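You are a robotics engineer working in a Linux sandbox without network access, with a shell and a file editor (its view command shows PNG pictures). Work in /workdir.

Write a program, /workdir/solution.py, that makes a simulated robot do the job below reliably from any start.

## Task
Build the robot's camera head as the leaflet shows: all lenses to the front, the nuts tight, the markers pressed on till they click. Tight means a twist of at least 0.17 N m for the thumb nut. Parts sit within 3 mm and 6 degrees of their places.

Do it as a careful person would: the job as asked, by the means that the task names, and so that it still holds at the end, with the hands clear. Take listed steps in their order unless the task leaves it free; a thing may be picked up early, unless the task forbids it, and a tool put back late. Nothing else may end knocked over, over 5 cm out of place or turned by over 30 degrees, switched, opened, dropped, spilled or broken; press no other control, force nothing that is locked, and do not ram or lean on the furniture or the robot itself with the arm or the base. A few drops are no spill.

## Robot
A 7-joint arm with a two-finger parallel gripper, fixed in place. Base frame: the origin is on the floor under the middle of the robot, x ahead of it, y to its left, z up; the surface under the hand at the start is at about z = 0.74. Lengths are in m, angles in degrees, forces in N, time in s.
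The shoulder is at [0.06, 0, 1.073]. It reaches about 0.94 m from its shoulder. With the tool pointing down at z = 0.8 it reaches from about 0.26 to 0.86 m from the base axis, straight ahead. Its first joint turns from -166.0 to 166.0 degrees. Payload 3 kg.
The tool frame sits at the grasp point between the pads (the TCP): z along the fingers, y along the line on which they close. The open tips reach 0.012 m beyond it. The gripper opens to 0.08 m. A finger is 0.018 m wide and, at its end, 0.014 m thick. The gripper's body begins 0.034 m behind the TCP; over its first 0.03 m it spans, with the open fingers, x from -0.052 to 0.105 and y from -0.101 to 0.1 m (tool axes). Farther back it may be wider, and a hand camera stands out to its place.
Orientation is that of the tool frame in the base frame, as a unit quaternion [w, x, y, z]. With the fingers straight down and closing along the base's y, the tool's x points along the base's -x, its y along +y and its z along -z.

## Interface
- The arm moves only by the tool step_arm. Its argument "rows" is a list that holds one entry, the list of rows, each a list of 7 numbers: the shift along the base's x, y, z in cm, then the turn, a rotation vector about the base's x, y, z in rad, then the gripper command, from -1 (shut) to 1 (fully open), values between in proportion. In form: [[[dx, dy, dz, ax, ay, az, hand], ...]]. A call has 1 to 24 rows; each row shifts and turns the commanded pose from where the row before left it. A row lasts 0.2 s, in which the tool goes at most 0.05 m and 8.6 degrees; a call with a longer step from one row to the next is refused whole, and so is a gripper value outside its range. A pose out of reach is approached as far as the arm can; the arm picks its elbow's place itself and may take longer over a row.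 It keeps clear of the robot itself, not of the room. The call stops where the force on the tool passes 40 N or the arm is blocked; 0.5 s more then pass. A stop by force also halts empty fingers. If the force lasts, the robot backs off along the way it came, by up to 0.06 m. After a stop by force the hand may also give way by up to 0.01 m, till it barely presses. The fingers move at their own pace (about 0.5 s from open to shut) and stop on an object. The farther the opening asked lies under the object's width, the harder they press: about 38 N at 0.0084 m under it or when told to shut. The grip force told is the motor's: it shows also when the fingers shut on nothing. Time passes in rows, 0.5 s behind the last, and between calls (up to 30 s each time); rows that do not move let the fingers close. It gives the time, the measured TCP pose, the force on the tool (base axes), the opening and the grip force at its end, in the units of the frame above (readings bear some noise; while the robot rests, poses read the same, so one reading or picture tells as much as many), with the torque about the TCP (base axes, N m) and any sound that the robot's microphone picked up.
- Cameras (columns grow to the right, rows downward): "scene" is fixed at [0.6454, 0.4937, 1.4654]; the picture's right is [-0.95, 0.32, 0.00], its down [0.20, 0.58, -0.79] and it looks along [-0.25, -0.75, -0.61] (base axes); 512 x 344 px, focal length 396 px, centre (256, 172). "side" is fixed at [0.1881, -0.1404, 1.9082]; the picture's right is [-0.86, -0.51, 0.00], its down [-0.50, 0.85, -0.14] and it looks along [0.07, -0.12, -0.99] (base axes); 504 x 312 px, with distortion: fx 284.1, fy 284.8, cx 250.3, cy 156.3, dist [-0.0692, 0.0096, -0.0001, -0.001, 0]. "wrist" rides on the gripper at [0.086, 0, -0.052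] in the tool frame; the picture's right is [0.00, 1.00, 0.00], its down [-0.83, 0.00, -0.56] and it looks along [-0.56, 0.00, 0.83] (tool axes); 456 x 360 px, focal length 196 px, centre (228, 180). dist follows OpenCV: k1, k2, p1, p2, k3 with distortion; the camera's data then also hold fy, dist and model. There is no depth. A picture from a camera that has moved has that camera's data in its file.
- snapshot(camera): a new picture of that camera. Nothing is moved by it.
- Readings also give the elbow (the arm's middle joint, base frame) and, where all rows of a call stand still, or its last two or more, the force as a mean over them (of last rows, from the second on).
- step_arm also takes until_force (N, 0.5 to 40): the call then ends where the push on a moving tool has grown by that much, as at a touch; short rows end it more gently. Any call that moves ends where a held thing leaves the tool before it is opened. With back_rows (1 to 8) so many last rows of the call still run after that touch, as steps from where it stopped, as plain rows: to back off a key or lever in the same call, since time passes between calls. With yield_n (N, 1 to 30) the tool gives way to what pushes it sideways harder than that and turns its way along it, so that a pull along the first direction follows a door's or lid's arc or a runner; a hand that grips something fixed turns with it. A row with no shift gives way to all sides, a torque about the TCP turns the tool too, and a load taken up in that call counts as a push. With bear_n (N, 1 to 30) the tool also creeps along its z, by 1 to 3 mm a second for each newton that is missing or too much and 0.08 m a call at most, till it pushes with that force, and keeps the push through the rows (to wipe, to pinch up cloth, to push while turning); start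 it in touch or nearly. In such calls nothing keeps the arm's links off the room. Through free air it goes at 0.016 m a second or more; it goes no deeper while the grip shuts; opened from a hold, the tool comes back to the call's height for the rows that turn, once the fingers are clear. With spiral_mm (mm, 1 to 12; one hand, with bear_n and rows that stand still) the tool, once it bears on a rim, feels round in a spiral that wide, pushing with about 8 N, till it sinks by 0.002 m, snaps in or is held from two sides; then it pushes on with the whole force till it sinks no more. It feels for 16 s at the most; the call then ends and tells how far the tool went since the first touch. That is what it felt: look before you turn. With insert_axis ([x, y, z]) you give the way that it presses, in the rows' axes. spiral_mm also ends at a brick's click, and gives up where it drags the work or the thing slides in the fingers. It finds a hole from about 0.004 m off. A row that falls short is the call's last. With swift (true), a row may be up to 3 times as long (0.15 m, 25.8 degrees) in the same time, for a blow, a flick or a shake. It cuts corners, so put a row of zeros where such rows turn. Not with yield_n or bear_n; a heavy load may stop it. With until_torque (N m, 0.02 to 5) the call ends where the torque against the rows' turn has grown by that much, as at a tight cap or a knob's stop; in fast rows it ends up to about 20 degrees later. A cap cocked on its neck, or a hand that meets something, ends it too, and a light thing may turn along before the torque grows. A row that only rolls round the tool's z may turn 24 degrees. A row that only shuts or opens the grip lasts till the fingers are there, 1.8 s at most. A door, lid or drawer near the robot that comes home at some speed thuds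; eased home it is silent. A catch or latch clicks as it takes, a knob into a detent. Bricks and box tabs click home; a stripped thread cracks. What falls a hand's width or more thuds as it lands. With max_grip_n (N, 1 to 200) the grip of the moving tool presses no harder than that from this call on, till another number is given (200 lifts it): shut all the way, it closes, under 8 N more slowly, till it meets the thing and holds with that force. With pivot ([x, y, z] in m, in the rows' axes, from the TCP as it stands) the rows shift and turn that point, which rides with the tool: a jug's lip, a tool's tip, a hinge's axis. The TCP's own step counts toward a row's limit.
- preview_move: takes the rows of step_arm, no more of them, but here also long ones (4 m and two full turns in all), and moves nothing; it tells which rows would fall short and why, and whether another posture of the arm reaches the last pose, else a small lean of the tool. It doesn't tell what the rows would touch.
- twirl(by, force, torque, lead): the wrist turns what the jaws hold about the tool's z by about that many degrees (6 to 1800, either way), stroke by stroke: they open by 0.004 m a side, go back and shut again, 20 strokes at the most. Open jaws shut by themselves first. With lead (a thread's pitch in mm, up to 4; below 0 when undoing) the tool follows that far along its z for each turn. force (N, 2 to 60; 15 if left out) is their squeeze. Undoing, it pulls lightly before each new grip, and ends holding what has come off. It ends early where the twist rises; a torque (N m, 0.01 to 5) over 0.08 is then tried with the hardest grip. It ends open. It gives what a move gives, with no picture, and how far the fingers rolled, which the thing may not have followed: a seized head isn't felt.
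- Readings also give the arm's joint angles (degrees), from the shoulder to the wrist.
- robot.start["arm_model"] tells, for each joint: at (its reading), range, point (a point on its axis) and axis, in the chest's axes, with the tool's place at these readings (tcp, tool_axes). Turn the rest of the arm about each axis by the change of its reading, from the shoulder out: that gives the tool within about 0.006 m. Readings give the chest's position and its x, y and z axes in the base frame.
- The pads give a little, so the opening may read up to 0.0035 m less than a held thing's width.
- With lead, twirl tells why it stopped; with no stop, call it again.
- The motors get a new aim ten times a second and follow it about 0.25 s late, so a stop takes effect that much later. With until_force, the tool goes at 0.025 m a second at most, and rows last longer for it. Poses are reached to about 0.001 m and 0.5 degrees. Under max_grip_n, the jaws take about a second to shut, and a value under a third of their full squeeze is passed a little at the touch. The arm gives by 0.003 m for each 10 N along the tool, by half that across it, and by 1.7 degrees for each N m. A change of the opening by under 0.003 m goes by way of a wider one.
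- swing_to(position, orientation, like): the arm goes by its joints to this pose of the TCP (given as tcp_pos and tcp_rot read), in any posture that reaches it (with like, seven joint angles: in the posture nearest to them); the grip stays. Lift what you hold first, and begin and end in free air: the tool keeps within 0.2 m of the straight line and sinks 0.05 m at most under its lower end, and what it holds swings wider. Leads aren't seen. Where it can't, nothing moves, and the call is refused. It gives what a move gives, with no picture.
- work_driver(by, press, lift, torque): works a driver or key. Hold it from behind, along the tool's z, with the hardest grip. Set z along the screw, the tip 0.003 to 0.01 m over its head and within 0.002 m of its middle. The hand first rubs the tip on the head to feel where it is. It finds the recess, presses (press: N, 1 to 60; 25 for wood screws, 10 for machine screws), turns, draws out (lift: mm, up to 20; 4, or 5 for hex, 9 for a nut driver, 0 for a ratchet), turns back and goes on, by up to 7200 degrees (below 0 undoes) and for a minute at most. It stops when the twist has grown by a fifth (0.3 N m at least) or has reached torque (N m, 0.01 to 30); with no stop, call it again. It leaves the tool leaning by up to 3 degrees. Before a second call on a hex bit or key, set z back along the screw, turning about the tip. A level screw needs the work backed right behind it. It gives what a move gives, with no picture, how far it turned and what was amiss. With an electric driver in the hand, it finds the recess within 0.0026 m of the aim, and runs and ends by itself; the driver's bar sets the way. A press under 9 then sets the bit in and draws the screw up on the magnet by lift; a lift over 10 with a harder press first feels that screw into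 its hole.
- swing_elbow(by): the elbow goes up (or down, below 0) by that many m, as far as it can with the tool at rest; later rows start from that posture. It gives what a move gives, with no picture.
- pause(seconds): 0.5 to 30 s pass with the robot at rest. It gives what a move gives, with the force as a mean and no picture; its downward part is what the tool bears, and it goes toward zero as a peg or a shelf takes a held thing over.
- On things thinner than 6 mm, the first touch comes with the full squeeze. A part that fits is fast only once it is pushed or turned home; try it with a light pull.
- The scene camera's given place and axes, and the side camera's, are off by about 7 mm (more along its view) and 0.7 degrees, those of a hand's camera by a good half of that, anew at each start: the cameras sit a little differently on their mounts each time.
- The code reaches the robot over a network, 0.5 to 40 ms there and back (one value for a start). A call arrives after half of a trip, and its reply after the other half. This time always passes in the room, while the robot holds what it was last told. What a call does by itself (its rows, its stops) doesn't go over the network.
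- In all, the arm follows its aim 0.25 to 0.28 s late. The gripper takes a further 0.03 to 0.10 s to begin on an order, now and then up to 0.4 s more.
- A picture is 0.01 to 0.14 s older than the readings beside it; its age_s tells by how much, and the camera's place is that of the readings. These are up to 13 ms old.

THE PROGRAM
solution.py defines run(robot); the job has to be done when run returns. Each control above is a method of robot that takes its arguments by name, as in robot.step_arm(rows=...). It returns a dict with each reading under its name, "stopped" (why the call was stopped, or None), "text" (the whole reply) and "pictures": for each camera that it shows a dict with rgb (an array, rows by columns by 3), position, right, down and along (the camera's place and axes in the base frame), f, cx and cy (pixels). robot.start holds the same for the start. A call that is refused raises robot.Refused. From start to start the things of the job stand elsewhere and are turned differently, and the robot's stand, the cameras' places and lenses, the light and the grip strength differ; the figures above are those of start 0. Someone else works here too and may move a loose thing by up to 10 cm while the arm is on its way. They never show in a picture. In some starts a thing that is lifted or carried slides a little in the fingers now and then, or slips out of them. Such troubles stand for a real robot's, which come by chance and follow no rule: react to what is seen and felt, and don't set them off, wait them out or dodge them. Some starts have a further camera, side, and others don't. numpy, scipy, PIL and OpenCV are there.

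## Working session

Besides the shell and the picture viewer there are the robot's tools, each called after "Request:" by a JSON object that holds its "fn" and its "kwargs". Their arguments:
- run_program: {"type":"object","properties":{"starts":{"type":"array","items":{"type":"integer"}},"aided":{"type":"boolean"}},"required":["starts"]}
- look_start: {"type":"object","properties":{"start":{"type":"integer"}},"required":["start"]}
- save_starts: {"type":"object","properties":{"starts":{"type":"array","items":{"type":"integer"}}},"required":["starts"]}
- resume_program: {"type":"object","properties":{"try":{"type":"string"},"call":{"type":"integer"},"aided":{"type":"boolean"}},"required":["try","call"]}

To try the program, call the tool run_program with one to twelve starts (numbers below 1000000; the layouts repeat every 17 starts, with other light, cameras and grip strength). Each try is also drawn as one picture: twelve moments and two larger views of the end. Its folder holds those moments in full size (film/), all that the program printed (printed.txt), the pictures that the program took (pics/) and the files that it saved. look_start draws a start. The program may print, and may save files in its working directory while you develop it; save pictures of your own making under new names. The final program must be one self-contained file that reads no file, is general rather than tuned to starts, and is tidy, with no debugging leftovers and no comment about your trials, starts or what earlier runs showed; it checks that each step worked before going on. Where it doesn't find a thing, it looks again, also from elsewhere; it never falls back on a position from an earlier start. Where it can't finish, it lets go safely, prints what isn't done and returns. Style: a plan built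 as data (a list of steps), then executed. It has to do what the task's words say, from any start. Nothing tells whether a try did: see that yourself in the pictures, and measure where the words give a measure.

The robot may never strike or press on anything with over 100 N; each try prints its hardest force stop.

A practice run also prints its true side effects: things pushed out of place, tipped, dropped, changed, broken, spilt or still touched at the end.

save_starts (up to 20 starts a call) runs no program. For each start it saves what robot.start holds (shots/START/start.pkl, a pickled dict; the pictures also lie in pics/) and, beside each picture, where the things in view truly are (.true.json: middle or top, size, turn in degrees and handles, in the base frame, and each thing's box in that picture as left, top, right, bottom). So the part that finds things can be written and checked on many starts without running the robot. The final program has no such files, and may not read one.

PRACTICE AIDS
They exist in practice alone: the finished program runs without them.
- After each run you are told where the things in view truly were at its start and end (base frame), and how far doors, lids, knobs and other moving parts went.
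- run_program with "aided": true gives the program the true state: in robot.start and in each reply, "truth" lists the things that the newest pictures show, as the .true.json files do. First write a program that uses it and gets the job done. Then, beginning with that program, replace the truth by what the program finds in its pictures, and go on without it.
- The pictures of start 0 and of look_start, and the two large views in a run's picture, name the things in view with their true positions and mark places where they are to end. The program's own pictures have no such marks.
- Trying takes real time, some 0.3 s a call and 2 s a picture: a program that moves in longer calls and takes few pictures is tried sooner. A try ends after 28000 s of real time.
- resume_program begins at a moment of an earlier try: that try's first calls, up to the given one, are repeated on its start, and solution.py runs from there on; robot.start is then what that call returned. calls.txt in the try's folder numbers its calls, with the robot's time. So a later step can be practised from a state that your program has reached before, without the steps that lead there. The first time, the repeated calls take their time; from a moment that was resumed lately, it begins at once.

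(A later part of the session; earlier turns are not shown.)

Request:
{"fn": "run_program", "kwargs": {"starts": [0,1,2,3,5,7,8,9,10,11,15,16], "aided": true}}

```text
start 0: the program ran to its end; ended at 1265 s after 531 calls; force stops 1, the hardest at 40 N; side effects: none; picture: runs/028_start0/film.png
truly, at the start (base frame, m): head base middle [0.41, -0.297, 0.793], turned -135.0 degrees; blue camera middle [0.52, -0.13, 0.756], turned -45.0 degrees; blue camera middle [0.589, -0.166, 0.756], turned -124.0 degrees; orange camera middle [0.766, -0.184, 0.757], turned -101.0 degrees; circuit board middle [0.48, 0.038, 0.751], turned 162.0 degrees; spacer middle [0.3, -0.264, 0.761], turned -115.0 degrees; spacer middle [0.5, -0.401, 0.761], turned 124.0 degrees; spacer middle [0.543, -0.197, 0.761], turned -118.0 degrees; spacer middle [0.308, -0.21, 0.761], turned 134.0 degrees; top plate middle [0.235, -0.539, 0.768], turned -125.0 degrees; depth sensor middle [0.107, -0.312, 0.753], turned -103.0 degrees; yellow lamp middle [0.238, -0.395, 0.755], turned 144.0 degrees; yellow lamp middle [0.121, -0.664, 0.755], turned 117.0 degrees; thumb nut middle [0.239, -0.209, 0.747], turned 134.0 degrees; thumb nut middle [0.188, -0.443, 0.747], turned -99.0 degrees; thumb nut middle [0.138, -0.498, 0.747], turned -158.0 degrees
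truly, at the end (base frame, m): head base middle [0.399, -0.288, 0.793], turned -123.0 degrees; blue camera middle [0.343, -0.325, 0.802], turned -123.0 degrees; blue camera middle [0.409, -0.222, 0.802], turned -123.0 degrees; orange camera middle [0.382, -0.277, 0.803], turned -123.0 degrees; circuit board middle [0.422, -0.303, 0.797], turned 57.0 degrees; spacer middle [0.3, -0.264, 0.761], turned -115.0 degrees; spacer middle [0.484, -0.215, 0.807], turned 135.0 degrees; spacer middle [0.43, -0.18, 0.807], turned 137.0 degrees; spacer middle [0.318, -0.281, 0.747], turned -1.0 degrees; top plate middle [0.235, -0.539, 0.768], turned -125.0 degrees; depth sensor middle [0.107, -0.312, 0.753], turned -103.0 degrees; yellow lamp middle [0.238, -0.395, 0.755], turned 144.0 degrees; yellow lamp middle [0.121, -0.664, 0.755], turned 117.0 degrees; thumb nut middle [0.239, -0.209, 0.747], turned 134.0 degrees; thumb nut middle [0.188, -0.443, 0.747], turned -99.0 degrees; thumb nut middle [0.138, -0.498, 0.747], turned -158.0 degrees
setback at right blue camera: the fingers have shut on nothing
setback at circuit board: the fingers have shut on nothing
setback at front left spacer: the fingers have shut on nothing
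setback at front left spacer: the fingers have shut on nothing
setback at front right spacer: the fingers have shut on nothing
setback at front right spacer: there is no way to grip the spacer
setback at front right spacer: there is no way to grip the spacer
setback at front right spacer: there is no way to grip the spacer
setback at front right spacer: there is no way to grip the spacer
setback at front right spacer: there is no way to grip the spacer
setback at front right spacer: the arm was stopped in a swing
setback at front right spacer: there is no way to grip the spacer
setback at front right spacer: there is no way to grip the spacer
NOT DONE: front right spacer, back right spacer, check the lower deck, top plate, front left thumb nut, tighten the front left thumb nut, back left thumb nut, tighten the back left thumb nut, front right thumb nut, tighten the front right thumb nut, back right thumb nut, tighten the back right thumb nut, left short marker, press the left short marker home, right short marker, press the right short marker home, left long marker, press the left long marker home, right long marker, press the right long marker home, depth sensor, left lamp, right lamp, check the upper deck, take the hand away
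END at 1265 s

start 1: the program ran to its end; ended at 1200 s after 543 calls; force stops 0; side effects: none; picture: runs/028_start1/film.png
truly, at the start (base frame, m): head base middle [0.534, 0.01, 0.793], turned 168.0 degrees; blue camera middle [0.565, 0.148, 0.756], turned -64.0 degrees; blue camera middle [0.53, 0.245, 0.756], turned -69.0 degrees; orange camera middle [0.625, 0.322, 0.757], turned 42.0 degrees; circuit board middle [0.333, 0.206, 0.751], turned 119.0 degrees; spacer middle [0.348, 0.313, 0.761], turned 132.0 degrees; spacer middle [0.499, 0.357, 0.761], turned 164.0 degrees; spacer middle [0.509, 0.143, 0.761], turned 87.0 degrees; spacer middle [0.674, 0.162, 0.761], turned -146.0 degrees; top plate middle [0.613, -0.293, 0.768], turned -107.0 degrees; depth sensor middle [0.569, -0.497, 0.753], turned -24.0 degrees; yellow lamp middle [0.384, -0.352, 0.755], turned -176.0 degrees; yellow lamp middle [0.365, -0.432, 0.755], turned -112.0 degrees; thumb nut middle [0.427, -0.127, 0.747], turned 124.0 degrees; thumb nut middle [0.417, -0.215, 0.747], turned -80.0 degrees; thumb nut middle [0.421, -0.292, 0.747], turned -75.0 degrees
truly, at the end (base frame, m): head base middle [0.534, 0.01, 0.793], turned 168.0 degrees; blue camera middle [0.479, 0.049, 0.802], turned 167.0 degrees; blue camera middle [0.601, 0.024, 0.802], turned 168.0 degrees; orange camera middle [0.538, 0.029, 0.803], turned 168.0 degrees; circuit board middle [0.528, -0.017, 0.797], turned 168.0 degrees; spacer middle [0.421, 0.001, 0.807], turned -160.0 degrees; spacer middle [0.633, -0.044, 0.807], turned 118.0 degrees; spacer middle [0.435, 0.063, 0.807], turned -168.0 degrees; spacer middle [0.646, 0.02, 0.807], turned -157.0 degrees; top plate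 middle [0.606, -0.178, 0.762], turned -131.0 degrees; depth sensor middle [0.569, -0.497, 0.753], turned -24.0 degrees; yellow lamp middle [0.384, -0.352, 0.755], turned -176.0 degrees; yellow lamp middle [0.365, -0.432, 0.755], turned -112.0 degrees; thumb nut middle [0.427, -0.127, 0.747], turned 124.0 degrees; thumb nut middle [0.417, -0.215, 0.747], turned -80.0 degrees; thumb nut middle [0.421, -0.292, 0.747], turned -75.0 degrees
setback at left blue camera: the fingers have shut on nothing
setback at orange camera: the fingers have shut on nothing
setback at right blue camera: the fingers have shut on nothing
setback at circuit board: the fingers have shut on nothing
setback at front right spacer: the fingers have shut on nothing
setback at top plate: the fingers have shut on nothing
setback at top plate: max() iterable argument is empty
BUG ValueError('max() iterable argument is empty')
setback at top plate: max() iterable argument is empty
BUG ValueError('max() iterable argument is empty')
setback at top plate: max() iterable argument is empty
BUG ValueError('max() iterable argument is empty')
setback at top plate: max() iterable argument is empty
BUG ValueError('max() iterable argument is empty')
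setback at top plate: max() iterable argument is empty
BUG ValueError('max() iterable argument is empty')
setback at top plate: max() iterable argument is empty
BUG ValueError('max() iterable argument is empty')
setback at top plate: max() iterable argument is empty
BUG ValueError('max() iterable argument is empty')
setback at top plate: max() iterable argument is empty
BUG ValueError('max() iterable argument is empty')
NOT DONE: top plate, front left thumb nut, tighten the front left thumb nut, back left thumb nut, tighten the back left thumb nut, front right thumb nut, tighten the front right thumb nut, back right thumb nut, tighten the back right thumb nut, left short marker, press the left short marker home, right short marker, press the right short marker home, left long marker, press the left long marker home, right long marker, press the right long marker home, depth sensor, left lamp, right lamp, check the upper deck, take the hand away
END at 1200 s

start 2: the program ran to its end; ended at 1010 s after 509 calls; force stops 0; side effects: none; picture: runs/028_start2/film.png
truly, at the start (base frame, m): head base middle [0.442, 0.537, 0.793], turned -32.0 degrees; blue camera middle [0.328, 0.69, 0.756], turned -50.0 degrees; blue camera middle [0.269, 0.754, 0.756], turned -79.0 degrees; orange camera middle [0.212, 0.84, 0.757], turned -20.0 degrees; circuit board middle [0.031, 0.765, 0.751], turned 87.0 degrees; spacer middle [0.129, 0.455, 0.761], turned 87.0 degrees; spacer middle [0.285, 0.505, 0.761], turned -62.0 degrees; spacer middle [0.179, 0.428, 0.761], turned 51.0 degrees; spacer middle [0.063, 0.585, 0.761], turned -20.0 degrees; top plate middle [0.644, 0.332, 0.768], turned -56.0 degrees; depth sensor middle [0.328, 0.391, 0.753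], turned -173.0 degrees; yellow lamp middle [0.578, 0.058, 0.755], turned -28.0 degrees; yellow lamp middle [0.423, 0.313, 0.755], turned -66.0 degrees; thumb nut middle [0.353, 0.306, 0.747], turned -100.0 degrees; thumb nut middle [0.507, 0.304, 0.747], turned 31.0 degrees; thumb nut middle [0.536, 0.255, 0.747], turned -62.0 degrees
truly, at the end (base frame, m): head base middle [0.442, 0.537, 0.793], turned -32.0 degrees; blue camera middle [0.48, 0.481, 0.802], turned -33.0 degrees; blue camera middle [0.375, 0.547, 0.802], turned -32.0 degrees; orange camera middle [0.431, 0.52, 0.803], turned -33.0 degrees; circuit board middle [0.457, 0.561, 0.797], turned -32.0 degrees; spacer middle [0.367, 0.623, 0.807], turned -38.0 degrees; spacer middle [0.516, 0.452, 0.807], turned -132.0 degrees; spacer middle [0.334, 0.568, 0.807], turned 34.0 degrees; spacer middle [0.55, 0.507, 0.807], turned -143.0 degrees; top plate middle [0.644, 0.333, 0.768], turned -56.0 degrees; depth sensor middle [0.328, 0.391, 0.753], turned -173.0 degrees; yellow lamp middle [0.578, 0.058, 0.755], turned -28.0 degrees; yellow lamp middle [0.423, 0.313, 0.755], turned -66.0 degrees; thumb nut middle [0.353, 0.306, 0.747], turned -100.0 degrees; thumb nut middle [0.507, 0.304, 0.747], turned 31.0 degrees; thumb nut middle [0.536, 0.255, 0.747], turned -62.0 degrees
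setback at left blue camera: the fingers have shut on nothing
setback at right blue camera: the fingers have shut on nothing
setback at circuit board: the fingers have shut on nothing
setback at back left spacer: the fingers have shut on nothing
setback at front right spacer: the fingers have shut on nothing
setback at top plate: the fingers have shut on nothing
setback at top plate: max() iterable argument is empty
BUG ValueError('max() iterable argument is empty')
setback at top plate: max() iterable argument is empty
BUG ValueError('max() iterable argument is empty')
setback at top plate: max() iterable argument is empty
BUG ValueError('max() iterable argument is empty')
setback at top plate: max() iterable argument is empty
BUG ValueError('max() iterable argument is empty')
setback at top plate: max() iterable argument is empty
BUG ValueError('max() iterable argument is empty')
setback at top plate: max() iterable argument is empty
BUG ValueError('max() iterable argument is empty')
setback at top plate: max() iterable argument is empty
BUG ValueError('max() iterable argument is empty')
setback at top plate: max() iterable argument is empty
BUG ValueError('max() iterable argument is empty')
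NOT DONE: top plate, front left thumb nut, tighten the front left thumb nut, back left thumb nut, tighten the back left thumb nut, front right thumb nut, tighten the front right thumb nut, back right thumb nut, tighten the back right thumb nut, left short marker, press the left short marker home, right short marker, press the right short marker home, left long marker, press the left long marker home, right long marker, press the right long marker home, depth sensor, left lamp, right lamp, check the upper deck, take the hand away
END at 1010 s

start 3: the program ran to its end; ended at 676 s after 355 calls; force stops 0; side effects: none; picture: runs/028_start3/film.png
truly, at the start (base frame, m): head base middle [0.481, 0.376, 0.793], turned 37.0 degrees; blue camera middle [0.413, 0.508, 0.756], turned 19.0 degrees; blue camera middle [0.284, 0.615, 0.756], turned -106.0 degrees; orange camera middle [0.42, 0.656, 0.757], turned -71.0 degrees; circuit board middle [0.183, 0.649, 0.751], turned 3.0 degrees; spacer middle [0.293, 0.303, 0.761], turned -148.0 degrees; spacer middle [0.477, 0.579, 0.761], turned -161.0 degrees; spacer middle [0.15, 0.49, 0.761], turned -125.0 degrees; spacer middle [0.476, 0.706, 0.761], turned 79.0 degrees; top plate middle [0.779, 0.227, 0.768], turned -54.0 degrees; depth sensor middle [0.595, 0.261, 0.753], turned -34.0 degrees; yellow lamp middle [0.563, 0.059, 0.755], turned 50.0 degrees; yellow lamp middle [0.763, 0.106, 0.755], turned -23.0 degrees; thumb nut middle [0.459, 0.159, 0.747], turned -25.0 degrees; thumb nut middle [0.523, 0.13, 0.747], turned -13.0 degrees; thumb nut middle [0.534, 0.21, 0.747], turned -80.0 degrees
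truly, at the end (base frame, m): head base middle [0.479, 0.374, 0.793], turned 39.0 degrees; blue camera middle [0.448, 0.315, 0.802], turned 39.0 degrees; blue camera middle [0.544, 0.393, 0.802], turned 39.0 degrees; orange camera middle [0.492, 0.359, 0.803], turned 39.0 degrees; circuit board middle [0.462, 0.396, 0.797], turned 39.0 degrees; spacer middle [0.416, 0.281, 0.807], turned -139.0 degrees; spacer middle [0.584, 0.417, 0.807], turned 104.0 degrees; spacer middle [0.375, 0.332, 0.807], turned -178.0 degrees; spacer middle [0.544, 0.467, 0.807], turned 151.0 degrees; top plate middle [0.761, 0.253, 0.768], turned -47.0 degrees; depth sensor middle [0.595, 0.261, 0.753], turned -34.0 degrees; yellow lamp middle [0.563, 0.059, 0.755], turned 50.0 degrees; yellow lamp middle [0.763, 0.106, 0.755], turned -23.0 degrees; thumb nut middle [0.459, 0.159, 0.747], turned -25.0 degrees; thumb nut middle [0.523, 0.13, 0.747], turned -13.0 degrees; thumb nut middle [0.534, 0.21, 0.747], turned -80.0 degrees
setback at circuit board: the fingers have shut on nothing
setback at front right spacer: the fingers have shut on nothing
setback at top plate: the fingers have shut on nothing
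setback at top plate: max() iterable argument is empty
BUG ValueError('max() iterable argument is empty')
setback at top plate: max() iterable argument is empty
BUG ValueError('max() iterable argument is empty')
setback at top plate: max() iterable argument is empty
BUG ValueError('max() iterable argument is empty')
setback at top plate: max() iterable argument is empty
BUG ValueError('max() iterable argument is empty')
setback at top plate: max() iterable argument is empty
BUG ValueError('max() iterable argument is empty')
setback at top plate: max() iterable argument is empty
BUG ValueError('max() iterable argument is empty')
setback at top plate: max() iterable argument is empty
BUG ValueError('max() iterable argument is empty')
setback at top plate: max() iterable argument is empty
BUG ValueError('max() iterable argument is empty')
NOT DONE: top plate, front left thumb nut, tighten the front left thumb nut, back left thumb nut, tighten the back left thumb nut, front right thumb nut, tighten the front right thumb nut, back right thumb nut, tighten the back right thumb nut, left short marker, press the left short marker home, right short marker, press the right short marker home, left long marker, press the left long marker home, right long marker, press the right long marker home, depth sensor, left lamp, right lamp, check the upper deck, take the hand away
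END at 676 s

start 5: the program ran to its end; ended at 626 s after 297 calls; force stops 0; side effects: none; picture: runs/028_start5/film.png
truly, at the start (base frame, m): head base middle [0.541, 0.379, 0.793], turned -46.0 degrees; blue camera middle [0.375, 0.506, 0.756], turned -58.0 degrees; blue camera middle [0.482, 0.577, 0.756], turned -94.0 degrees; orange camera middle [0.281, 0.545, 0.757], turned -10.0 degrees; circuit board middle [0.275, 0.713, 0.751], turned 49.0 degrees; spacer middle [0.176, 0.426, 0.761], turned 74.0 degrees; spacer middle [0.318, 0.588, 0.761], turned 44.0 degrees; spacer middle [0.568, 0.509, 0.761], turned -85.0 degrees; spacer middle [0.476, 0.24, 0.761], turned -140.0 degrees; top plate middle [0.818, 0.179, 0.768], turned -39.0 degrees; depth sensor middle [0.803, -0.023, 0.753], turned 141.0 degrees; yellow lamp middle [0.497, 0.153, 0.755], turned -64.0 degrees; yellow lamp middle [0.557, 0.185, 0.755], turned -12.0 degrees; thumb nut middle [0.527, 0.221, 0.747], turned -22.0 degrees; thumb nut middle [0.654, 0.174, 0.747], turned -12.0 degrees; thumb nut middle [0.642, 0.066, 0.747], turned -10.0 degrees
truly, at the end (base frame, m): head base middle [0.54, 0.377, 0.793], turned -47.0 degrees; blue camera middle [0.478, 0.404, 0.802], turned -47.0 degrees; blue camera middle [0.563, 0.313, 0.802], turned -47.0 degrees; orange camera middle [0.525, 0.363, 0.803], turned -47.0 degrees; circuit board middle [0.56, 0.396, 0.797], turned -46.0 degrees; spacer middle [0.489, 0.476, 0.807], turned 42.0 degrees; spacer middle [0.59, 0.275, 0.807], turned 34.0 degrees; spacer middle [0.638, 0.32, 0.807], turned -75.0 degrees; spacer middle [0.444, 0.434, 0.807], turned -116.0 degrees; top plate middle [0.638, 0.283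, 0.814], turned -30.0 degrees; depth sensor middle [0.803, -0.023, 0.753], turned 141.0 degrees; yellow lamp middle [0.497, 0.153, 0.755], turned -64.0 degrees; yellow lamp middle [0.557, 0.185, 0.755], turned -12.0 degrees; thumb nut middle [0.527, 0.221, 0.747], turned -22.0 degrees; thumb nut middle [0.654, 0.174, 0.747], turned -12.0 degrees; thumb nut middle [0.642, 0.066, 0.747], turned -10.0 degrees
setback at circuit board: the fingers have shut on nothing
setback at top plate: the fingers have shut on nothing
setback at top plate: max() iterable argument is empty
BUG ValueError('max() iterable argument is empty')
setback at top plate: max() iterable argument is empty
BUG ValueError('max() iterable argument is empty')
setback at top plate: max() iterable argument is empty
BUG ValueError('max() iterable argument is empty')
setback at top plate: max() iterable argument is empty
BUG ValueError('max() iterable argument is empty')
setback at top plate: max() iterable argument is empty
BUG ValueError('max() iterable argument is empty')
setback at top plate: max() iterable argument is empty
BUG ValueError('max() iterable argument is empty')
setback at top plate: max() iterable argument is empty
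BUG ValueError('max() iterable argument is empty')
setback at top plate: max() iterable argument is empty
BUG ValueError('max() iterable argument is empty')
NOT DONE: top plate, front left thumb nut, tighten the front left thumb nut, back left thumb nut, tighten the back left thumb nut, front right thumb nut, tighten the front right thumb nut, back right thumb nut, tighten the back right thumb nut, left short marker, press the left short marker home, right short marker, press the right short marker home, left long marker, press the left long marker home, right long marker, press the right long marker home, depth sensor, left lamp, right lamp, check the upper deck, take the hand away
END at 626 s

start 7: the program ran to its end; ended at 638 s after 325 calls; force stops 0; side effects: none; picture: runs/028_start7/film.png
truly, at the start (base frame, m): head base middle [0.501, 0.398, 0.793], turned 149.0 degrees; blue camera middle [0.413, 0.588, 0.756], turned -43.0 degrees; blue camera middle [0.372, 0.621, 0.756], turned -37.0 degrees; orange camera middle [0.324, 0.682, 0.757], turned 68.0 degrees; circuit board middle [0.261, 0.769, 0.751], turned -5.0 degrees; spacer middle [0.422, 0.687, 0.761], turned -48.0 degrees; spacer middle [0.304, 0.485, 0.769], turned 172.0 degrees; spacer middle [0.22, 0.388, 0.761], turned -67.0 degrees; spacer middle [0.213, 0.664, 0.761], turned 43.0 degrees; top plate middle [0.742, 0.198, 0.768], turned -58.0 degrees; depth sensor middle [0.34, 0.248, 0.753], turned 125.0 degrees; yellow lamp middle [0.487, 0.209, 0.755], turned -18.0 degrees; yellow lamp middle [0.571, 0.149, 0.755], turned -97.0 degrees; thumb nut middle [0.535, 0.192, 0.747], turned -60.0 degrees; thumb nut middle [0.474, 0.151, 0.747], turned -21.0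 degrees; thumb nut middle [0.555, 0.022, 0.747], turned -63.0 degrees
truly, at the end (base frame, m): head base middle [0.501, 0.398, 0.793], turned 150.0 degrees; blue camera middle [0.461, 0.453, 0.802], turned 150.0 degrees; blue camera middle [0.568, 0.389, 0.802], turned 150.0 degrees; orange camera middle [0.511, 0.415, 0.803], turned 150.0 degrees; circuit board middle [0.487, 0.374, 0.797], turned -30.0 degrees; spacer middle [0.578, 0.316, 0.807], turned -83.0 degrees; spacer middle [0.391, 0.425, 0.807], turned -127.0 degrees; spacer middle [0.424, 0.48, 0.807], turned -86.0 degrees; spacer middle [0.61, 0.37, 0.807], turned 24.0 degrees; top plate middle [0.742, 0.197, 0.768], turned -58.0 degrees; depth sensor middle [0.34, 0.248, 0.753], turned 125.0 degrees; yellow lamp middle [0.487, 0.209, 0.755], turned -18.0 degrees; yellow lamp middle [0.571, 0.149, 0.755], turned -97.0 degrees; thumb nut middle [0.535, 0.192, 0.747], turned -60.0 degrees; thumb nut middle [0.474, 0.151, 0.747], turned -21.0 degrees; thumb nut middle [0.555, 0.022, 0.747], turned -63.0 degrees
setback at circuit board: the fingers have shut on nothing
setback at front left spacer: the fingers have shut on nothing
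setback at top plate: the fingers have shut on nothing
setback at top plate: max() iterable argument is empty
BUG ValueError('max() iterable argument is empty')
setback at top plate: max() iterable argument is empty
BUG ValueError('max() iterable argument is empty')
setback at top plate: max() iterable argument is empty
BUG ValueError('max() iterable argument is empty')
setback at top plate: max() iterable argument is empty
BUG ValueError('max() iterable argument is empty')
setback at top plate: max() iterable argument is empty
BUG ValueError('max() iterable argument is empty')
setback at top plate: max() iterable argument is empty
BUG ValueError('max() iterable argument is empty')
setback at top plate: max() iterable argument is empty
BUG ValueError('max() iterable argument is empty')
setback at top plate: max() iterable argument is empty
BUG ValueError('max() iterable argument is empty')
NOT DONE: top plate, front left thumb nut, tighten the front left thumb nut, back left thumb nut, tighten the back left thumb nut, front right thumb nut, tighten the front right thumb nut, back right thumb nut, tighten the back right thumb nut, left short marker, press the left short marker home, right short marker, press the right short marker home, left long marker, press the left long marker home, right long marker, press the right long marker home, depth sensor, left lamp, right lamp, check the upper deck, take the hand away
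END at 638 s

start 8: the program ran to its end; ended at 687 s after 362 calls; force stops 0; side effects: none; picture: runs/028_start8/film.png
truly, at the start (base frame, m): head base middle [0.435, 0.415, 0.793], turned -42.0 degrees; blue camera middle [0.342, 0.604, 0.756], turned -47.0 degrees; blue camera middle [0.393, 0.722, 0.756], turned -34.0 degrees; orange camera middle [0.246, 0.748, 0.757], turned 152.0 degrees; circuit board middle [0.271, 0.566, 0.751], turned -69.0 degrees; spacer middle [0.427, 0.604, 0.761], turned 115.0 degrees; spacer middle [0.235, 0.36, 0.761], turned 103.0 degrees; spacer middle [0.244, 0.309, 0.761], turned 39.0 degrees; spacer middle [0.103, 0.6, 0.761], turned -177.0 degrees; top plate middle [0.665, 0.258, 0.768], turned -45.0 degrees; depth sensor middle [0.568, 0.243, 0.753], turned -47.0 degrees; yellow lamp middle [0.322, 0.325, 0.755], turned 154.0 degrees; yellow lamp middle [0.637, 0.175, 0.755], turned -50.0 degrees; thumb nut middle [0.368, 0.219, 0.747], turned 137.0 degrees; thumb nut middle [0.492, 0.149, 0.747], turned 74.0 degrees; thumb nut middle [0.512, 0.236, 0.747], turned -63.0 degrees
truly, at the end (base frame, m): head base middle [0.435, 0.415, 0.793], turned -41.0 degrees; blue camera middle [0.371, 0.435, 0.802], turned -42.0 degrees; blue camera middle [0.464, 0.353, 0.802], turned -41.0 degrees; orange camera middle [0.422, 0.4, 0.803], turned -41.0 degrees; circuit board middle [0.452, 0.436, 0.797], turned 139.0 degrees; spacer middle [0.375, 0.51, 0.807], turned 120.0 degrees; spacer middle [0.495, 0.319, 0.807], turned 94.0 degrees; spacer middle [0.332, 0.463, 0.807], turned 43.0 degrees; spacer middle [0.537, 0.367, 0.807], turned 127.0 degrees; top plate middle [0.618, 0.293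, 0.805], turned -45.0 degrees; depth sensor middle [0.568, 0.243, 0.753], turned -47.0 degrees; yellow lamp middle [0.322, 0.325, 0.755], turned 154.0 degrees; yellow lamp middle [0.637, 0.175, 0.755], turned -50.0 degrees; thumb nut middle [0.368, 0.219, 0.747], turned 137.0 degrees; thumb nut middle [0.492, 0.149, 0.747], turned 74.0 degrees; thumb nut middle [0.512, 0.236, 0.747], turned -63.0 degrees
setback at orange camera: the fingers have shut on nothing
setback at circuit board: the fingers have shut on nothing
setback at front right spacer: the fingers have shut on nothing
setback at top plate: the fingers have shut on nothing
setback at top plate: max() iterable argument is empty
BUG ValueError('max() iterable argument is empty')
setback at top plate: max() iterable argument is empty
BUG ValueError('max() iterable argument is empty')
setback at top plate: max() iterable argument is empty
BUG ValueError('max() iterable argument is empty')
setback at top plate: max() iterable argument is empty
BUG ValueError('max() iterable argument is empty')
setback at top plate: max() iterable argument is empty
BUG ValueError('max() iterable argument is empty')
setback at top plate: max() iterable argument is empty
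BUG ValueError('max() iterable argument is empty')
setback at top plate: max() iterable argument is empty
BUG ValueError('max() iterable argument is empty')
setback at top plate: max() iterable argument is empty
BUG ValueError('max() iterable argument is empty')
NOT DONE: top plate, front left thumb nut, tighten the front left thumb nut, back left thumb nut, tighten the back left thumb nut, front right thumb nut, tighten the front right thumb nut, back right thumb nut, tighten the back right thumb nut, left short marker, press the left short marker home, right short marker, press the right short marker home, left long marker, press the left long marker home, right long marker, press the right long marker home, depth sensor, left lamp, right lamp, check the upper deck, take the hand away
END at 688 s

start 9: the program ran to its end; ended at 919 s after 433 calls; force stops 0; side effects: none; picture: runs/028_start9/film.png
truly, at the start (base frame, m): head base middle [0.091, 0.548, 0.793], turned -179.0 degrees; blue camera middle [-0.064, 0.531, 0.756], turned 179.0 degrees; blue camera middle [-0.083, 0.643, 0.756], turned -4.0 degrees; orange camera middle [-0.209, 0.53, 0.757], turned -16.0 degrees; circuit board middle [0.184, 0.36, 0.751], turned -75.0 degrees; spacer middle [-0.339, 0.582, 0.761], turned -143.0 degrees; spacer middle [-0.264, 0.427, 0.761], turned 23.0 degrees; spacer middle [-0.293, 0.292, 0.761], turned -167.0 degrees; spacer middle [0.078, 0.313, 0.761], turned 160.0 degrees; top plate middle [0.457, 0.539, 0.768], turned -6.0 degrees; depth sensor middle [0.32, 0.303, 0.753], turned 164.0 degrees; yellow lamp middle [0.325, 0.751, 0.755], turned 150.0 degrees; yellow lamp middle [0.452, 0.293, 0.755], turned 168.0 degrees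; thumb nut middle [0.255, 0.445, 0.747], turned 71.0 degrees; thumb nut middle [0.374, 0.441, 0.747], turned -31.0 degrees; thumb nut middle [0.447, 0.447, 0.747], turned -145.0 degrees
truly, at the end (base frame, m): head base middle [0.092, 0.548, 0.793], turned -179.0 degrees; blue camera middle [0.03, 0.574, 0.802], turned -179.0 degrees; blue camera middle [0.154, 0.576, 0.802], turned -179.0 degrees; orange camera middle [0.091, 0.568, 0.803], turned -179.0 degrees; circuit board middle [0.093, 0.521, 0.797], turned -179.0 degrees; spacer middle [0.2, 0.519, 0.807], turned 174.0 degrees; spacer middle [-0.016, 0.578, 0.807], turned 65.0 degrees; spacer middle [-0.015, 0.515, 0.807], turned 149.0 degrees; spacer middle [0.2, 0.583, 0.807], turned 160.0 degrees; top plate middle [0.458, 0.538, 0.768], turned -6.0 degrees; depth sensor middle [0.32, 0.303, 0.753], turned 164.0 degrees; yellow lamp middle [0.325, 0.751, 0.755], turned 150.0 degrees; yellow lamp middle [0.452, 0.293, 0.755], turned 168.0 degrees; thumb nut middle [0.255, 0.445, 0.747], turned 71.0 degrees; thumb nut middle [0.374, 0.441, 0.747], turned -31.0 degrees; thumb nut middle [0.447, 0.447, 0.747], turned -145.0 degrees
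setback at circuit board: the fingers have shut on nothing
setback at front right spacer: the fingers have shut on nothing
setback at top plate: the fingers have shut on nothing
setback at top plate: max() iterable argument is empty
BUG ValueError('max() iterable argument is empty')
setback at top plate: max() iterable argument is empty
BUG ValueError('max() iterable argument is empty')
setback at top plate: max() iterable argument is empty
BUG ValueError('max() iterable argument is empty')
setback at top plate: max() iterable argument is empty
BUG ValueError('max() iterable argument is empty')
setback at top plate: max() iterable argument is empty
BUG ValueError('max() iterable argument is empty')
setback at top plate: max() iterable argument is empty
BUG ValueError('max() iterable argument is empty')
setback at top plate: max() iterable argument is empty
BUG ValueError('max() iterable argument is empty')
setback at top plate: max() iterable argument is empty
BUG ValueError('max() iterable argument is empty')
NOT DONE: top plate, front left thumb nut, tighten the front left thumb nut, back left thumb nut, tighten the back left thumb nut, front right thumb nut, tighten the front right thumb nut, back right thumb nut, tighten the back right thumb nut, left short marker, press the left short marker home, right short marker, press the right short marker home, left long marker, press the left long marker home, right long marker, press the right long marker home, depth sensor, left lamp, right lamp, check the upper deck, take the hand away
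END at 919 s

start 10: the program ran to its end; ended at 638 s after 321 calls; force stops 0; side effects: none; picture: runs/028_start10/film.png
truly, at the start (base frame, m): head base middle [0.316, 0.42, 0.793], turned 29.0 degrees; blue camera middle [0.267, 0.647, 0.756], turned -25.0 degrees; blue camera middle [0.195, 0.691, 0.756], turned 18.0 degrees; orange camera middle [0.285, 0.771, 0.757], turned 46.0 degrees; circuit board middle [0.037, 0.73, 0.751], turned -55.0 degrees; spacer middle [0.169, 0.784, 0.761], turned -118.0 degrees; spacer middle [-0.015, 0.555, 0.761], turned -140.0 degrees; spacer middle [0.213, 0.267, 0.761], turned 171.0 degrees; spacer middle [0.223, 0.593, 0.761], turned 53.0 degrees; top plate middle [0.551, 0.251, 0.768], turned -22.0 degrees; depth sensor middle [0.349, 0.136, 0.753], turned -5.0 degrees; yellow lamp middle [0.601, 0.041, 0.755], turned -145.0 degrees; yellow lamp middle [0.519, 0.011, 0.755], turned -63.0 degrees; thumb nut middle [0.274, 0.206, 0.747], turned -66.0 degrees; thumb nut middle [0.359, 0.24, 0.747], turned -47.0 degrees; thumb nut middle [0.441, 0.166, 0.747], turned -51.0 degrees
truly, at the end (base frame, m): head base middle [0.316, 0.42, 0.793], turned 29.0 degrees; blue camera middle [0.384, 0.427, 0.802], turned 30.0 degrees; blue camera middle [0.275, 0.366, 0.802], turned 29.0 degrees; orange camera middle [0.326, 0.403, 0.803], turned 29.0 degrees; circuit board middle [0.302, 0.445, 0.797], turned -152.0 degrees; spacer middle [0.206, 0.396, 0.807], turned -124.0 degrees; spacer middle [0.395, 0.501, 0.807], turned 173.0 degrees; spacer middle [0.426, 0.445, 0.807], turned 141.0 degrees; spacer middle [0.237, 0.339, 0.807], turned 23.0 degrees; top plate middle [0.445, 0.353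, 0.756], turned 24.0 degrees; depth sensor middle [0.349, 0.136, 0.753], turned -5.0 degrees; yellow lamp middle [0.601, 0.041, 0.755], turned -145.0 degrees; yellow lamp middle [0.519, 0.011, 0.755], turned -63.0 degrees; thumb nut middle [0.274, 0.206, 0.747], turned -66.0 degrees; thumb nut middle [0.359, 0.24, 0.747], turned -47.0 degrees; thumb nut middle [0.441, 0.166, 0.747], turned -51.0 degrees
setback at circuit board: the fingers have shut on nothing
setback at top plate: the fingers have shut on nothing
setback at top plate: max() iterable argument is empty
BUG ValueError('max() iterable argument is empty')
setback at top plate: max() iterable argument is empty
BUG ValueError('max() iterable argument is empty')
setback at top plate: max() iterable argument is empty
BUG ValueError('max() iterable argument is empty')
setback at top plate: max() iterable argument is empty
BUG ValueError('max() iterable argument is empty')
setback at top plate: max() iterable argument is empty
BUG ValueError('max() iterable argument is empty')
setback at top plate: max() iterable argument is empty
BUG ValueError('max() iterable argument is empty')
setback at top plate: max() iterable argument is empty
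BUG ValueError('max() iterable argument is empty')
setback at top plate: max() iterable argument is empty
BUG ValueError('max() iterable argument is empty')
NOT DONE: top plate, front left thumb nut, tighten the front left thumb nut, back left thumb nut, tighten the back left thumb nut, front right thumb nut, tighten the front right thumb nut, back right thumb nut, tighten the back right thumb nut, left short marker, press the left short marker home, right short marker, press the right short marker home, left long marker, press the left long marker home, right long marker, press the right long marker home, depth sensor, left lamp, right lamp, check the upper deck, take the hand away
END at 638 s

start 11: the program ran to its end; ended at 870 s after 428 calls; force stops 0; side effects: none; picture: runs/028_start11/film.png
truly, at the start (base frame, m): head base middle [0.403, 0.445, 0.793], turned -45.0 degrees; blue camera middle [0.333, 0.621, 0.756], turned -58.0 degrees; blue camera middle [0.292, 0.682, 0.756], turned -34.0 degrees; orange camera middle [0.186, 0.74, 0.757], turned -28.0 degrees; circuit board middle [0.235, 0.37, 0.751], turned 17.0 degrees; spacer middle [0.221, 0.661, 0.761], turned -152.0 degrees; spacer middle [0.102, 0.448, 0.761], turned -62.0 degrees; spacer middle [0.344, 0.312, 0.761], turned 77.0 degrees; spacer middle [0.52, 0.537, 0.761], turned 45.0 degrees; top plate middle [0.629, 0.301, 0.768], turned -40.0 degrees; depth sensor middle [0.391, 0.204, 0.753], turned 137.0 degrees; yellow lamp middle [0.619, 0.068, 0.755], turned -20.0 degrees; yellow lamp middle [0.528, 0.21, 0.755], turned 176.0 degrees; thumb nut middle [0.38, 0.293, 0.747], turned -42.0 degrees; thumb nut middle [0.459, 0.249, 0.747], turned 118.0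 degrees; thumb nut middle [0.443, 0.088, 0.747], turned -40.0 degrees
truly, at the end (base frame, m): head base middle [0.403, 0.445, 0.793], turned -45.0 degrees; blue camera middle [0.428, 0.382, 0.802], turned -46.0 degrees; blue camera middle [0.34, 0.471, 0.802], turned -45.0 degrees; orange camera middle [0.389, 0.431, 0.803], turned -45.0 degrees; circuit board middle [0.423, 0.466, 0.797], turned -45.0 degrees; spacer middle [0.304, 0.5, 0.807], turned -167.0 degrees; spacer middle [0.35, 0.544, 0.807], turned -97.0 degrees; spacer middle [0.502, 0.392, 0.807], turned 95.0 degrees; spacer middle [0.456, 0.347, 0.807], turned 45.0 degrees; top plate middle [0.631, 0.302, 0.768], turned -40.0 degrees; depth sensor middle [0.391, 0.204, 0.753], turned 137.0 degrees; yellow lamp middle [0.619, 0.068, 0.755], turned -20.0 degrees; yellow lamp middle [0.528, 0.21, 0.755], turned 176.0 degrees; thumb nut middle [0.38, 0.293, 0.747], turned -42.0 degrees; thumb nut middle [0.459, 0.249, 0.747], turned 118.0 degrees; thumb nut middle [0.443, 0.088, 0.747], turned -40.0 degrees
setback at right blue camera: the fingers have shut on nothing
setback at circuit board: the fingers have shut on nothing
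setback at back right spacer: the fingers have shut on nothing
setback at top plate: the fingers have shut on nothing
setback at top plate: max() iterable argument is empty
BUG ValueError('max() iterable argument is empty')
setback at top plate: max() iterable argument is empty
BUG ValueError('max() iterable argument is empty')
setback at top plate: max() iterable argument is empty
BUG ValueError('max() iterable argument is empty')
setback at top plate: max() iterable argument is empty
BUG ValueError('max() iterable argument is empty')
setback at top plate: max() iterable argument is empty
BUG ValueError('max() iterable argument is empty')
setback at top plate: max() iterable argument is empty
BUG ValueError('max() iterable argument is empty')
setback at top plate: max() iterable argument is empty
BUG ValueError('max() iterable argument is empty')
setback at top plate: max() iterable argument is empty
BUG ValueError('max() iterable argument is empty')
NOT DONE: top plate, front left thumb nut, tighten the front left thumb nut, back left thumb nut, tighten the back left thumb nut, front right thumb nut, tighten the front right thumb nut, back right thumb nut, tighten the back right thumb nut, left short marker, press the left short marker home, right short marker, press the right short marker home, left long marker, press the left long marker home, right long marker, press the right long marker home, depth sensor, left lamp, right lamp, check the upper deck, take the hand away
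END at 870 s

start 15: the program ran to its end; ended at 1086 s after 495 calls; force stops 0; side effects: none; picture: runs/028_start15/film.png
truly, at the start (base frame, m): head base middle [0.519, -0.082, 0.793], turned -104.0 degrees; blue camera middle [0.482, 0.142, 0.756], turned -85.0 degrees; blue camera middle [0.571, 0.12, 0.756], turned -81.0 degrees; orange camera middle [0.555, 0.219, 0.757], turned -61.0 degrees; circuit board middle [0.474, 0.29, 0.751], turned 103.0 degrees; spacer middle [0.355, 0.317, 0.761], turned -23.0 degrees; spacer middle [0.284, 0.185, 0.761], turned 72.0 degrees; spacer middle [0.374, -0.031, 0.761], turned -7.0 degrees; spacer middle [0.282, -0.144, 0.761], turned 102.0 degrees; top plate middle [0.508, -0.377, 0.768], turned -108.0 degrees; depth sensor middle [0.304, -0.477, 0.753], turned -114.0 degrees; yellow lamp middle [0.666, -0.378, 0.755], turned 69.0 degrees; yellow lamp middle [0.401, -0.245, 0.755], turned 176.0 degrees; thumb nut middle [0.301, -0.078, 0.747], turned 64.0 degrees; thumb nut middle [0.349, -0.234, 0.747], turned -105.0 degrees; thumb nut middle [0.334, -0.368, 0.747], turned -77.0 degrees
truly, at the end (base frame, m): head base middle [0.519, -0.082, 0.793], turned -104.0 degrees; blue camera middle [0.508, -0.016, 0.802], turned -104.0 degrees; blue camera middle [0.479, -0.136, 0.802], turned -104.0 degrees; orange camera middle [0.5, -0.077, 0.803], turned -104.0 degrees; circuit board middle [0.546, -0.088, 0.797], turned 76.0 degrees; spacer middle [0.576, 0.015, 0.807], turned -81.0 degrees; spacer middle [0.642, 0.094, 0.747], turned -165.0 degrees; spacer middle [0.513, 0.03, 0.807], turned -7.0 degrees; spacer middle [0.463, -0.179, 0.807], turned 52.0 degrees; top plate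 middle [0.508, -0.377, 0.768], turned -108.0 degrees; depth sensor middle [0.304, -0.477, 0.753], turned -114.0 degrees; yellow lamp middle [0.666, -0.378, 0.755], turned 69.0 degrees; yellow lamp middle [0.401, -0.245, 0.755], turned 176.0 degrees; thumb nut middle [0.301, -0.078, 0.747], turned 64.0 degrees; thumb nut middle [0.349, -0.234, 0.747], turned -105.0 degrees; thumb nut middle [0.334, -0.368, 0.747], turned -77.0 degrees
setback at left blue camera: the fingers have shut on nothing
setback at right blue camera: the fingers have shut on nothing
setback at circuit board: the fingers have shut on nothing
setback at front right spacer: the fingers have shut on nothing
setback at back right spacer: the fingers have shut on nothing
setback at back right spacer: the fingers have shut on nothing
setback at back right spacer: the fingers have shut on nothing
setback at back right spacer: there is no way to grip the spacer
setback at back right spacer: there is no way to grip the spacer
setback at back right spacer: there is no way to grip the spacer
setback at back right spacer: there is no way to grip the spacer
setback at back right spacer: there is no way to grip the spacer
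setback at back right spacer: there is no way to grip the spacer
NOT DONE: back right spacer, check the lower deck, top plate, front left thumb nut, tighten the front left thumb nut, back left thumb nut, tighten the back left thumb nut, front right thumb nut, tighten the front right thumb nut, back right thumb nut, tighten the back right thumb nut, left short marker, press the left short marker home, right short marker, press the right short marker home, left long marker, press the left long marker home, right long marker, press the right long marker home, depth sensor, left lamp, right lamp, check the upper deck, take the hand away
END at 1086 s

start 16: the program ran to its end; ended at 637 s after 333 calls; force stops 0; side effects: none; picture: runs/028_start16/film.png
truly, at the start (base frame, m): head base middle [0.583, 0.032, 0.793], turned -92.0 degrees; blue camera middle [0.504, 0.255, 0.756], turned -109.0 degrees; blue camera middle [0.671, 0.31, 0.756], turned -99.0 degrees; orange camera middle [0.636, 0.384, 0.757], turned -73.0 degrees; circuit board middle [0.531, 0.458, 0.751], turned 62.0 degrees; spacer middle [0.448, 0.352, 0.761], turned 157.0 degrees; spacer middle [0.356, 0.391, 0.761], turned 167.0 degrees; spacer middle [0.612, 0.266, 0.761], turned 80.0 degrees; spacer middle [0.448, 0.121, 0.761], turned 54.0 degrees; top plate middle [0.564, -0.3, 0.768], turned -113.0 degrees; depth sensor middle [0.389, -0.021, 0.753], turned 164.0 degrees; yellow lamp middle [0.335, -0.36, 0.755], turned -170.0 degrees; yellow lamp middle [0.676, -0.132, 0.755], turned -27.0 degrees; thumb nut middle [0.453, -0.123, 0.747], turned -76.0 degrees; thumb nut middle [0.347, -0.086, 0.747], turned -126.0 degrees; thumb nut middle [0.379, -0.256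, 0.747], turned -83.0 degrees
truly, at the end (base frame, m): head base middle [0.583, 0.032, 0.793], turned -92.0 degrees; blue camera middle [0.559, 0.095, 0.802], turned -92.0 degrees; blue camera middle [0.554, -0.029, 0.802], turned -92.0 degrees; orange camera middle [0.563, 0.032, 0.803], turned -92.0 degrees; circuit board middle [0.611, 0.031, 0.797], turned -92.0 degrees; spacer middle [0.555, 0.141, 0.807], turned 125.0 degrees; spacer middle [0.548, -0.075, 0.807], turned 109.0 degrees; spacer middle [0.618, 0.138, 0.807], turned 63.0 degrees; spacer middle [0.611, -0.077, 0.807], turned 53.0 degrees; top plate middle [0.564, -0.299, 0.768], turned -113.0 degrees; depth sensor middle [0.389, -0.021, 0.753], turned 164.0 degrees; yellow lamp middle [0.335, -0.36, 0.755], turned -170.0 degrees; yellow lamp middle [0.676, -0.132, 0.755], turned -27.0 degrees; thumb nut middle [0.453, -0.123, 0.747], turned -76.0 degrees; thumb nut middle [0.347, -0.086, 0.747], turned -126.0 degrees; thumb nut middle [0.379, -0.256, 0.747], turned -83.0 degrees
setback at left blue camera: the fingers have shut on nothing
setback at circuit board: the fingers have shut on nothing
setback at top plate: the fingers have shut on nothing
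setback at top plate: max() iterable argument is empty
BUG ValueError('max() iterable argument is empty')
setback at top plate: max() iterable argument is empty
BUG ValueError('max() iterable argument is empty')
setback at top plate: max() iterable argument is empty
BUG ValueError('max() iterable argument is empty')
setback at top plate: max() iterable argument is empty
BUG ValueError('max() iterable argument is empty')
setback at top plate: max() iterable argument is empty
BUG ValueError('max() iterable argument is empty')
setback at top plate: max() iterable argument is empty
BUG ValueError('max() iterable argument is empty')
setback at top plate: max() iterable argument is empty
BUG ValueError('max() iterable argument is empty')
setback at top plate: max() iterable argument is empty
BUG ValueError('max() iterable argument is empty')
NOT DONE: top plate, front left thumb nut, tighten the front left thumb nut, back left thumb nut, tighten the back left thumb nut, front right thumb nut, tighten the front right thumb nut, back right thumb nut, tighten the back right thumb nut, left short marker, press the left short marker home, right short marker, press the right short marker home, left long marker, press the left long marker home, right long marker, press the right long marker home, depth sensor, left lamp, right lamp, check the upper deck, take the hand away
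END at 637 s
```

```bash
cd /workdir; grep -A22 -m1 Traceback runs/028_start7/log.txt | grep -v "~~\|\^\^" | tail -9 | cut -c1-170; for s in 0 15; do echo == $s; awk '/DEVDROP spacer/{n++} n>=1' runs/028_start$s/log.txt | grep -E "DEVDROP|TRUTH|MISHAP|DETOUR|route|stopped|FIND|STRAYS|picked" | grep -v TOUCH | cut -c1-210 | tail -32; done
```

```text
  File "solution.py", line 1812, in seek
    for sighting in sorted(found + bench.find(thing, views, middle, half), key=lambda way: -way.quality)[:4]:
  File "solution.py", line 2257, in g
    try: r=f(self,*a,**k)
  File "solution.py", line 1586, in find
    return self.sightings(thing.kind, floors, views, thing, thing.tumbled)
  File "solution.py", line 1569, in sightings
    poses = (self.grounded(kind, spot @ rest) for _, spot in search(model, evidence, turns, 24))
  File "solution.py", line 677, in search
== 0
 422  810.9 DEVDROP spacer [316.9 -280.3 868.2|0.1 -0.1 75.0] row 8 of 6 12
 424  812.7 MISHAP the fingers have shut on nothing
 426  817.8   TRUTH spacer [0.33, -0.282, 0.747] yaw -13.0 tilt 90 off 20
 431  824.4   STRAYS spacer [107, 108, 109] 0.16 1.4s ['q 0.85 e 89 r1 [326.1 -302.9 746.6|-87.0 55.6 -10.0]', 'q 0.85 e 90 r1 [326.0 -302.9 746.9|-89.0 45.3 -11.9]']
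 431  824.4   FIND spacer [107, 108, 109] 0.16 0.8s ['q 0.83 e 85 r1 [325.9 -302.9 747.8|90.0 0.0 167.2]', 'q 0.38 e 9 r1 [332.4 -274.9 747.8|90.0 0.0 -13.2]', 'q 0.31 e -2 r0 [451.5 -198.4 786.5|0.0 0.0 0.0]']
 442  855.9   DETOUR spacer cost inf 24.3s None
 442  855.9 MISHAP there is no way to grip the spacer
 454  914.5   DETOUR spacer cost inf 21.4s None
 454  914.5 MISHAP there is no way to grip the spacer
 469  978.9   DETOUR spacer cost inf 26.6s None
 469  978.9 MISHAP there is no way to grip the spacer
 484 1049.5   DETOUR spacer cost inf 28.2s None
 484 1049.5 MISHAP there is no way to grip the spacer
 497 1110.4   DETOUR spacer cost inf 29.1s None
 497 1110.4 MISHAP there is no way to grip the spacer
 503 1154.5   CALL swing_to {} | stops so far: 1, the hardest at 40 N stopped: the force on the tool passed its limit at 40 N (the readings are from after the stop) F [-1.0, 0.8, 4.9] T [0.01, -0.01, -0.01] z 8
 503 1157.0 MISHAP the arm was stopped in a swing
 503 1157.0 PRINT setback at front right spacer: the arm was stopped in a swing
 507 1167.7   TRUTH head base [0.399, -0.288, 0.793] yaw -123.0 tilt 0 off 14
 507 1167.7   TRUTH blue camera [0.409, -0.222, 0.802] yaw -123.0 tilt 0 off 29
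 507 1167.7   TRUTH orange camera [0.382, -0.277, 0.803] yaw -123.0 tilt 0 off 15
 507 1167.7   TRUTH circuit board [0.422, -0.303, 0.797] yaw 57.0 tilt 0 off 15
 507 1167.7   TRUTH spacer [0.484, -0.215, 0.807] yaw 135.0 tilt 0 off 27
 507 1167.7   TRUTH spacer [0.43, -0.18, 0.807] yaw 137.0 tilt 0 off 38
 507 1167.7   TRUTH spacer [0.318, -0.281, 0.747] yaw -1.0 tilt 90 off 12
 517 1186.2   DETOUR spacer cost inf 22.2s None
 517 1186.2 MISHAP there is no way to grip the spacer
 529 1233.4   DETOUR spacer cost inf 24.5s None
 529 1233.4 MISHAP there is no way to grip the spacer
== 15
 329  619.9   route spacer cost 13 1.1s lean 0/0 w 15 to r0
 338  635.6   picked spacer w 13.5 local [5.6 -0.4 41.8|-179.7 -0.0 90.2]
 340  640.5 DEVDROP spacer [485.8 29.0 874.4|0.5 -0.0 118.8] row 14 of 6 22
 342  642.7 MISHAP the fingers have shut on nothing
 344  647.9   TRUTH spacer [0.365, 0.093, 0.755] yaw -152.0 tilt 90 off 137
 349  654.5   STRAYS spacer [88, 89, 90] 0.16 1.8s ['q 0.86 e 152 r1 [375.4 74.6 756.0|88.4 56.8 -153.0]', 'q 0.86 e 149 r1 [375.5 74.7 755.9|-88.5 -66.9 27.2]']
 349  654.5   FIND spacer [88, 89, 90] 0.16 1.2s ['q 0.84 e 142 r1 [355.3 111.7 755.9|90.0 0.0 28.6]', 'q 0.84 e 142 r1 [375.4 74.8 755.9|90.0 0.0 -151.4]', 'q 0.30 e -1 r0 [458.5 -168.6 786.6|0.0 0.0 0.0]']
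 360  681.8   DETOUR spacer cost 43 2.3s lean 33/60 w 15 to r0
 369  700.4   picked spacer w 14.0 local [-22.9 -3.6 26.2|121.3 -2.5 94.3]
 379  725.7   TRUTH spacer [0.538, 0.196, 0.761] yaw 120.0 tilt 180 off 4
 388  740.1   route spacer cost 2 0.0s lean 0/0 w 15 to r0
 397  755.4 MISHAP the fingers have shut on nothing
 406  770.1   STRAYS spacer [102, 103, 104] 0.16 1.5s ['q 0.87 e 116 r0 [540.4 196.0 740.7|0.2 -0.4 -86.7]', 'q 0.87 e 116 r0 [540.3 196.2 782.6|-179.7 0.1 -171.4]']
 406  770.1   FIND spacer [102, 103, 104] 0.16 0.3s ['q 0.86 e 115 r0 [540.3 196.2 740.6|0.0 0.0 0.0]', 'q 0.21 e 2 r1 [516.3 23.5 793.9|90.0 0.0 30.0]', 'q 0.15 e -39 r1 [547.9 176.5 747.9|90.0 0.0 -155.4]']
 417  794.4   route spacer cost 2 0.0s lean 0/0 w 15 to r0
 426  808.3   picked spacer w 13.9 local [-0.8 -0.6 34.4|179.6 0.1 90.4]
 427  810.1 MISHAP the fingers have shut on nothing
 429  815.4   TRUTH spacer [0.642, 0.094, 0.747] yaw -165.0 tilt 90 off 119
 434  822.0   STRAYS spacer [110, 111, 112] 0.16 1.5s ['q 0.83 e 86 r1 [648.9 72.5 746.2|-87.5 0.9 16.5]', 'q 0.83 e 85 r1 [636.9 112.7 748.2|-92.8 4.3 -163.4]']
 434  822.0   FIND spacer [110, 111, 112] 0.16 0.3s ['q 0.83 e 88 r1 [648.2 72.6 747.9|90.0 0.0 -164.5]', 'q 0.45 e 11 r0 [520.5 13.4 786.6|0.0 0.0 0.0]', 'q 0.43 e 18 r1 [639.5 104.3 747.9|90.0 0.0 14.7]']
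 443  839.5   DETOUR spacer cost inf 24.5s None
 443  839.5 MISHAP there is no way to grip the spacer
 453  882.6   DETOUR spacer cost inf 23.7s None
 453  882.6 MISHAP there is no way to grip the spacer
 463  923.9   DETOUR spacer cost inf 24.4s None
 463  923.9 MISHAP there is no way to grip the spacer
 473  966.5   DETOUR spacer cost inf 25.7s None
 473  966.5 MISHAP there is no way to grip the spacer
 483 1011.1   DETOUR spacer cost inf 24.7s None
 483 1011.1 MISHAP there is no way to grip the spacer
 493 1054.0   DETOUR spacer cost inf 26.4s None
 493 1054.0 MISHAP there is no way to grip the spacer
```

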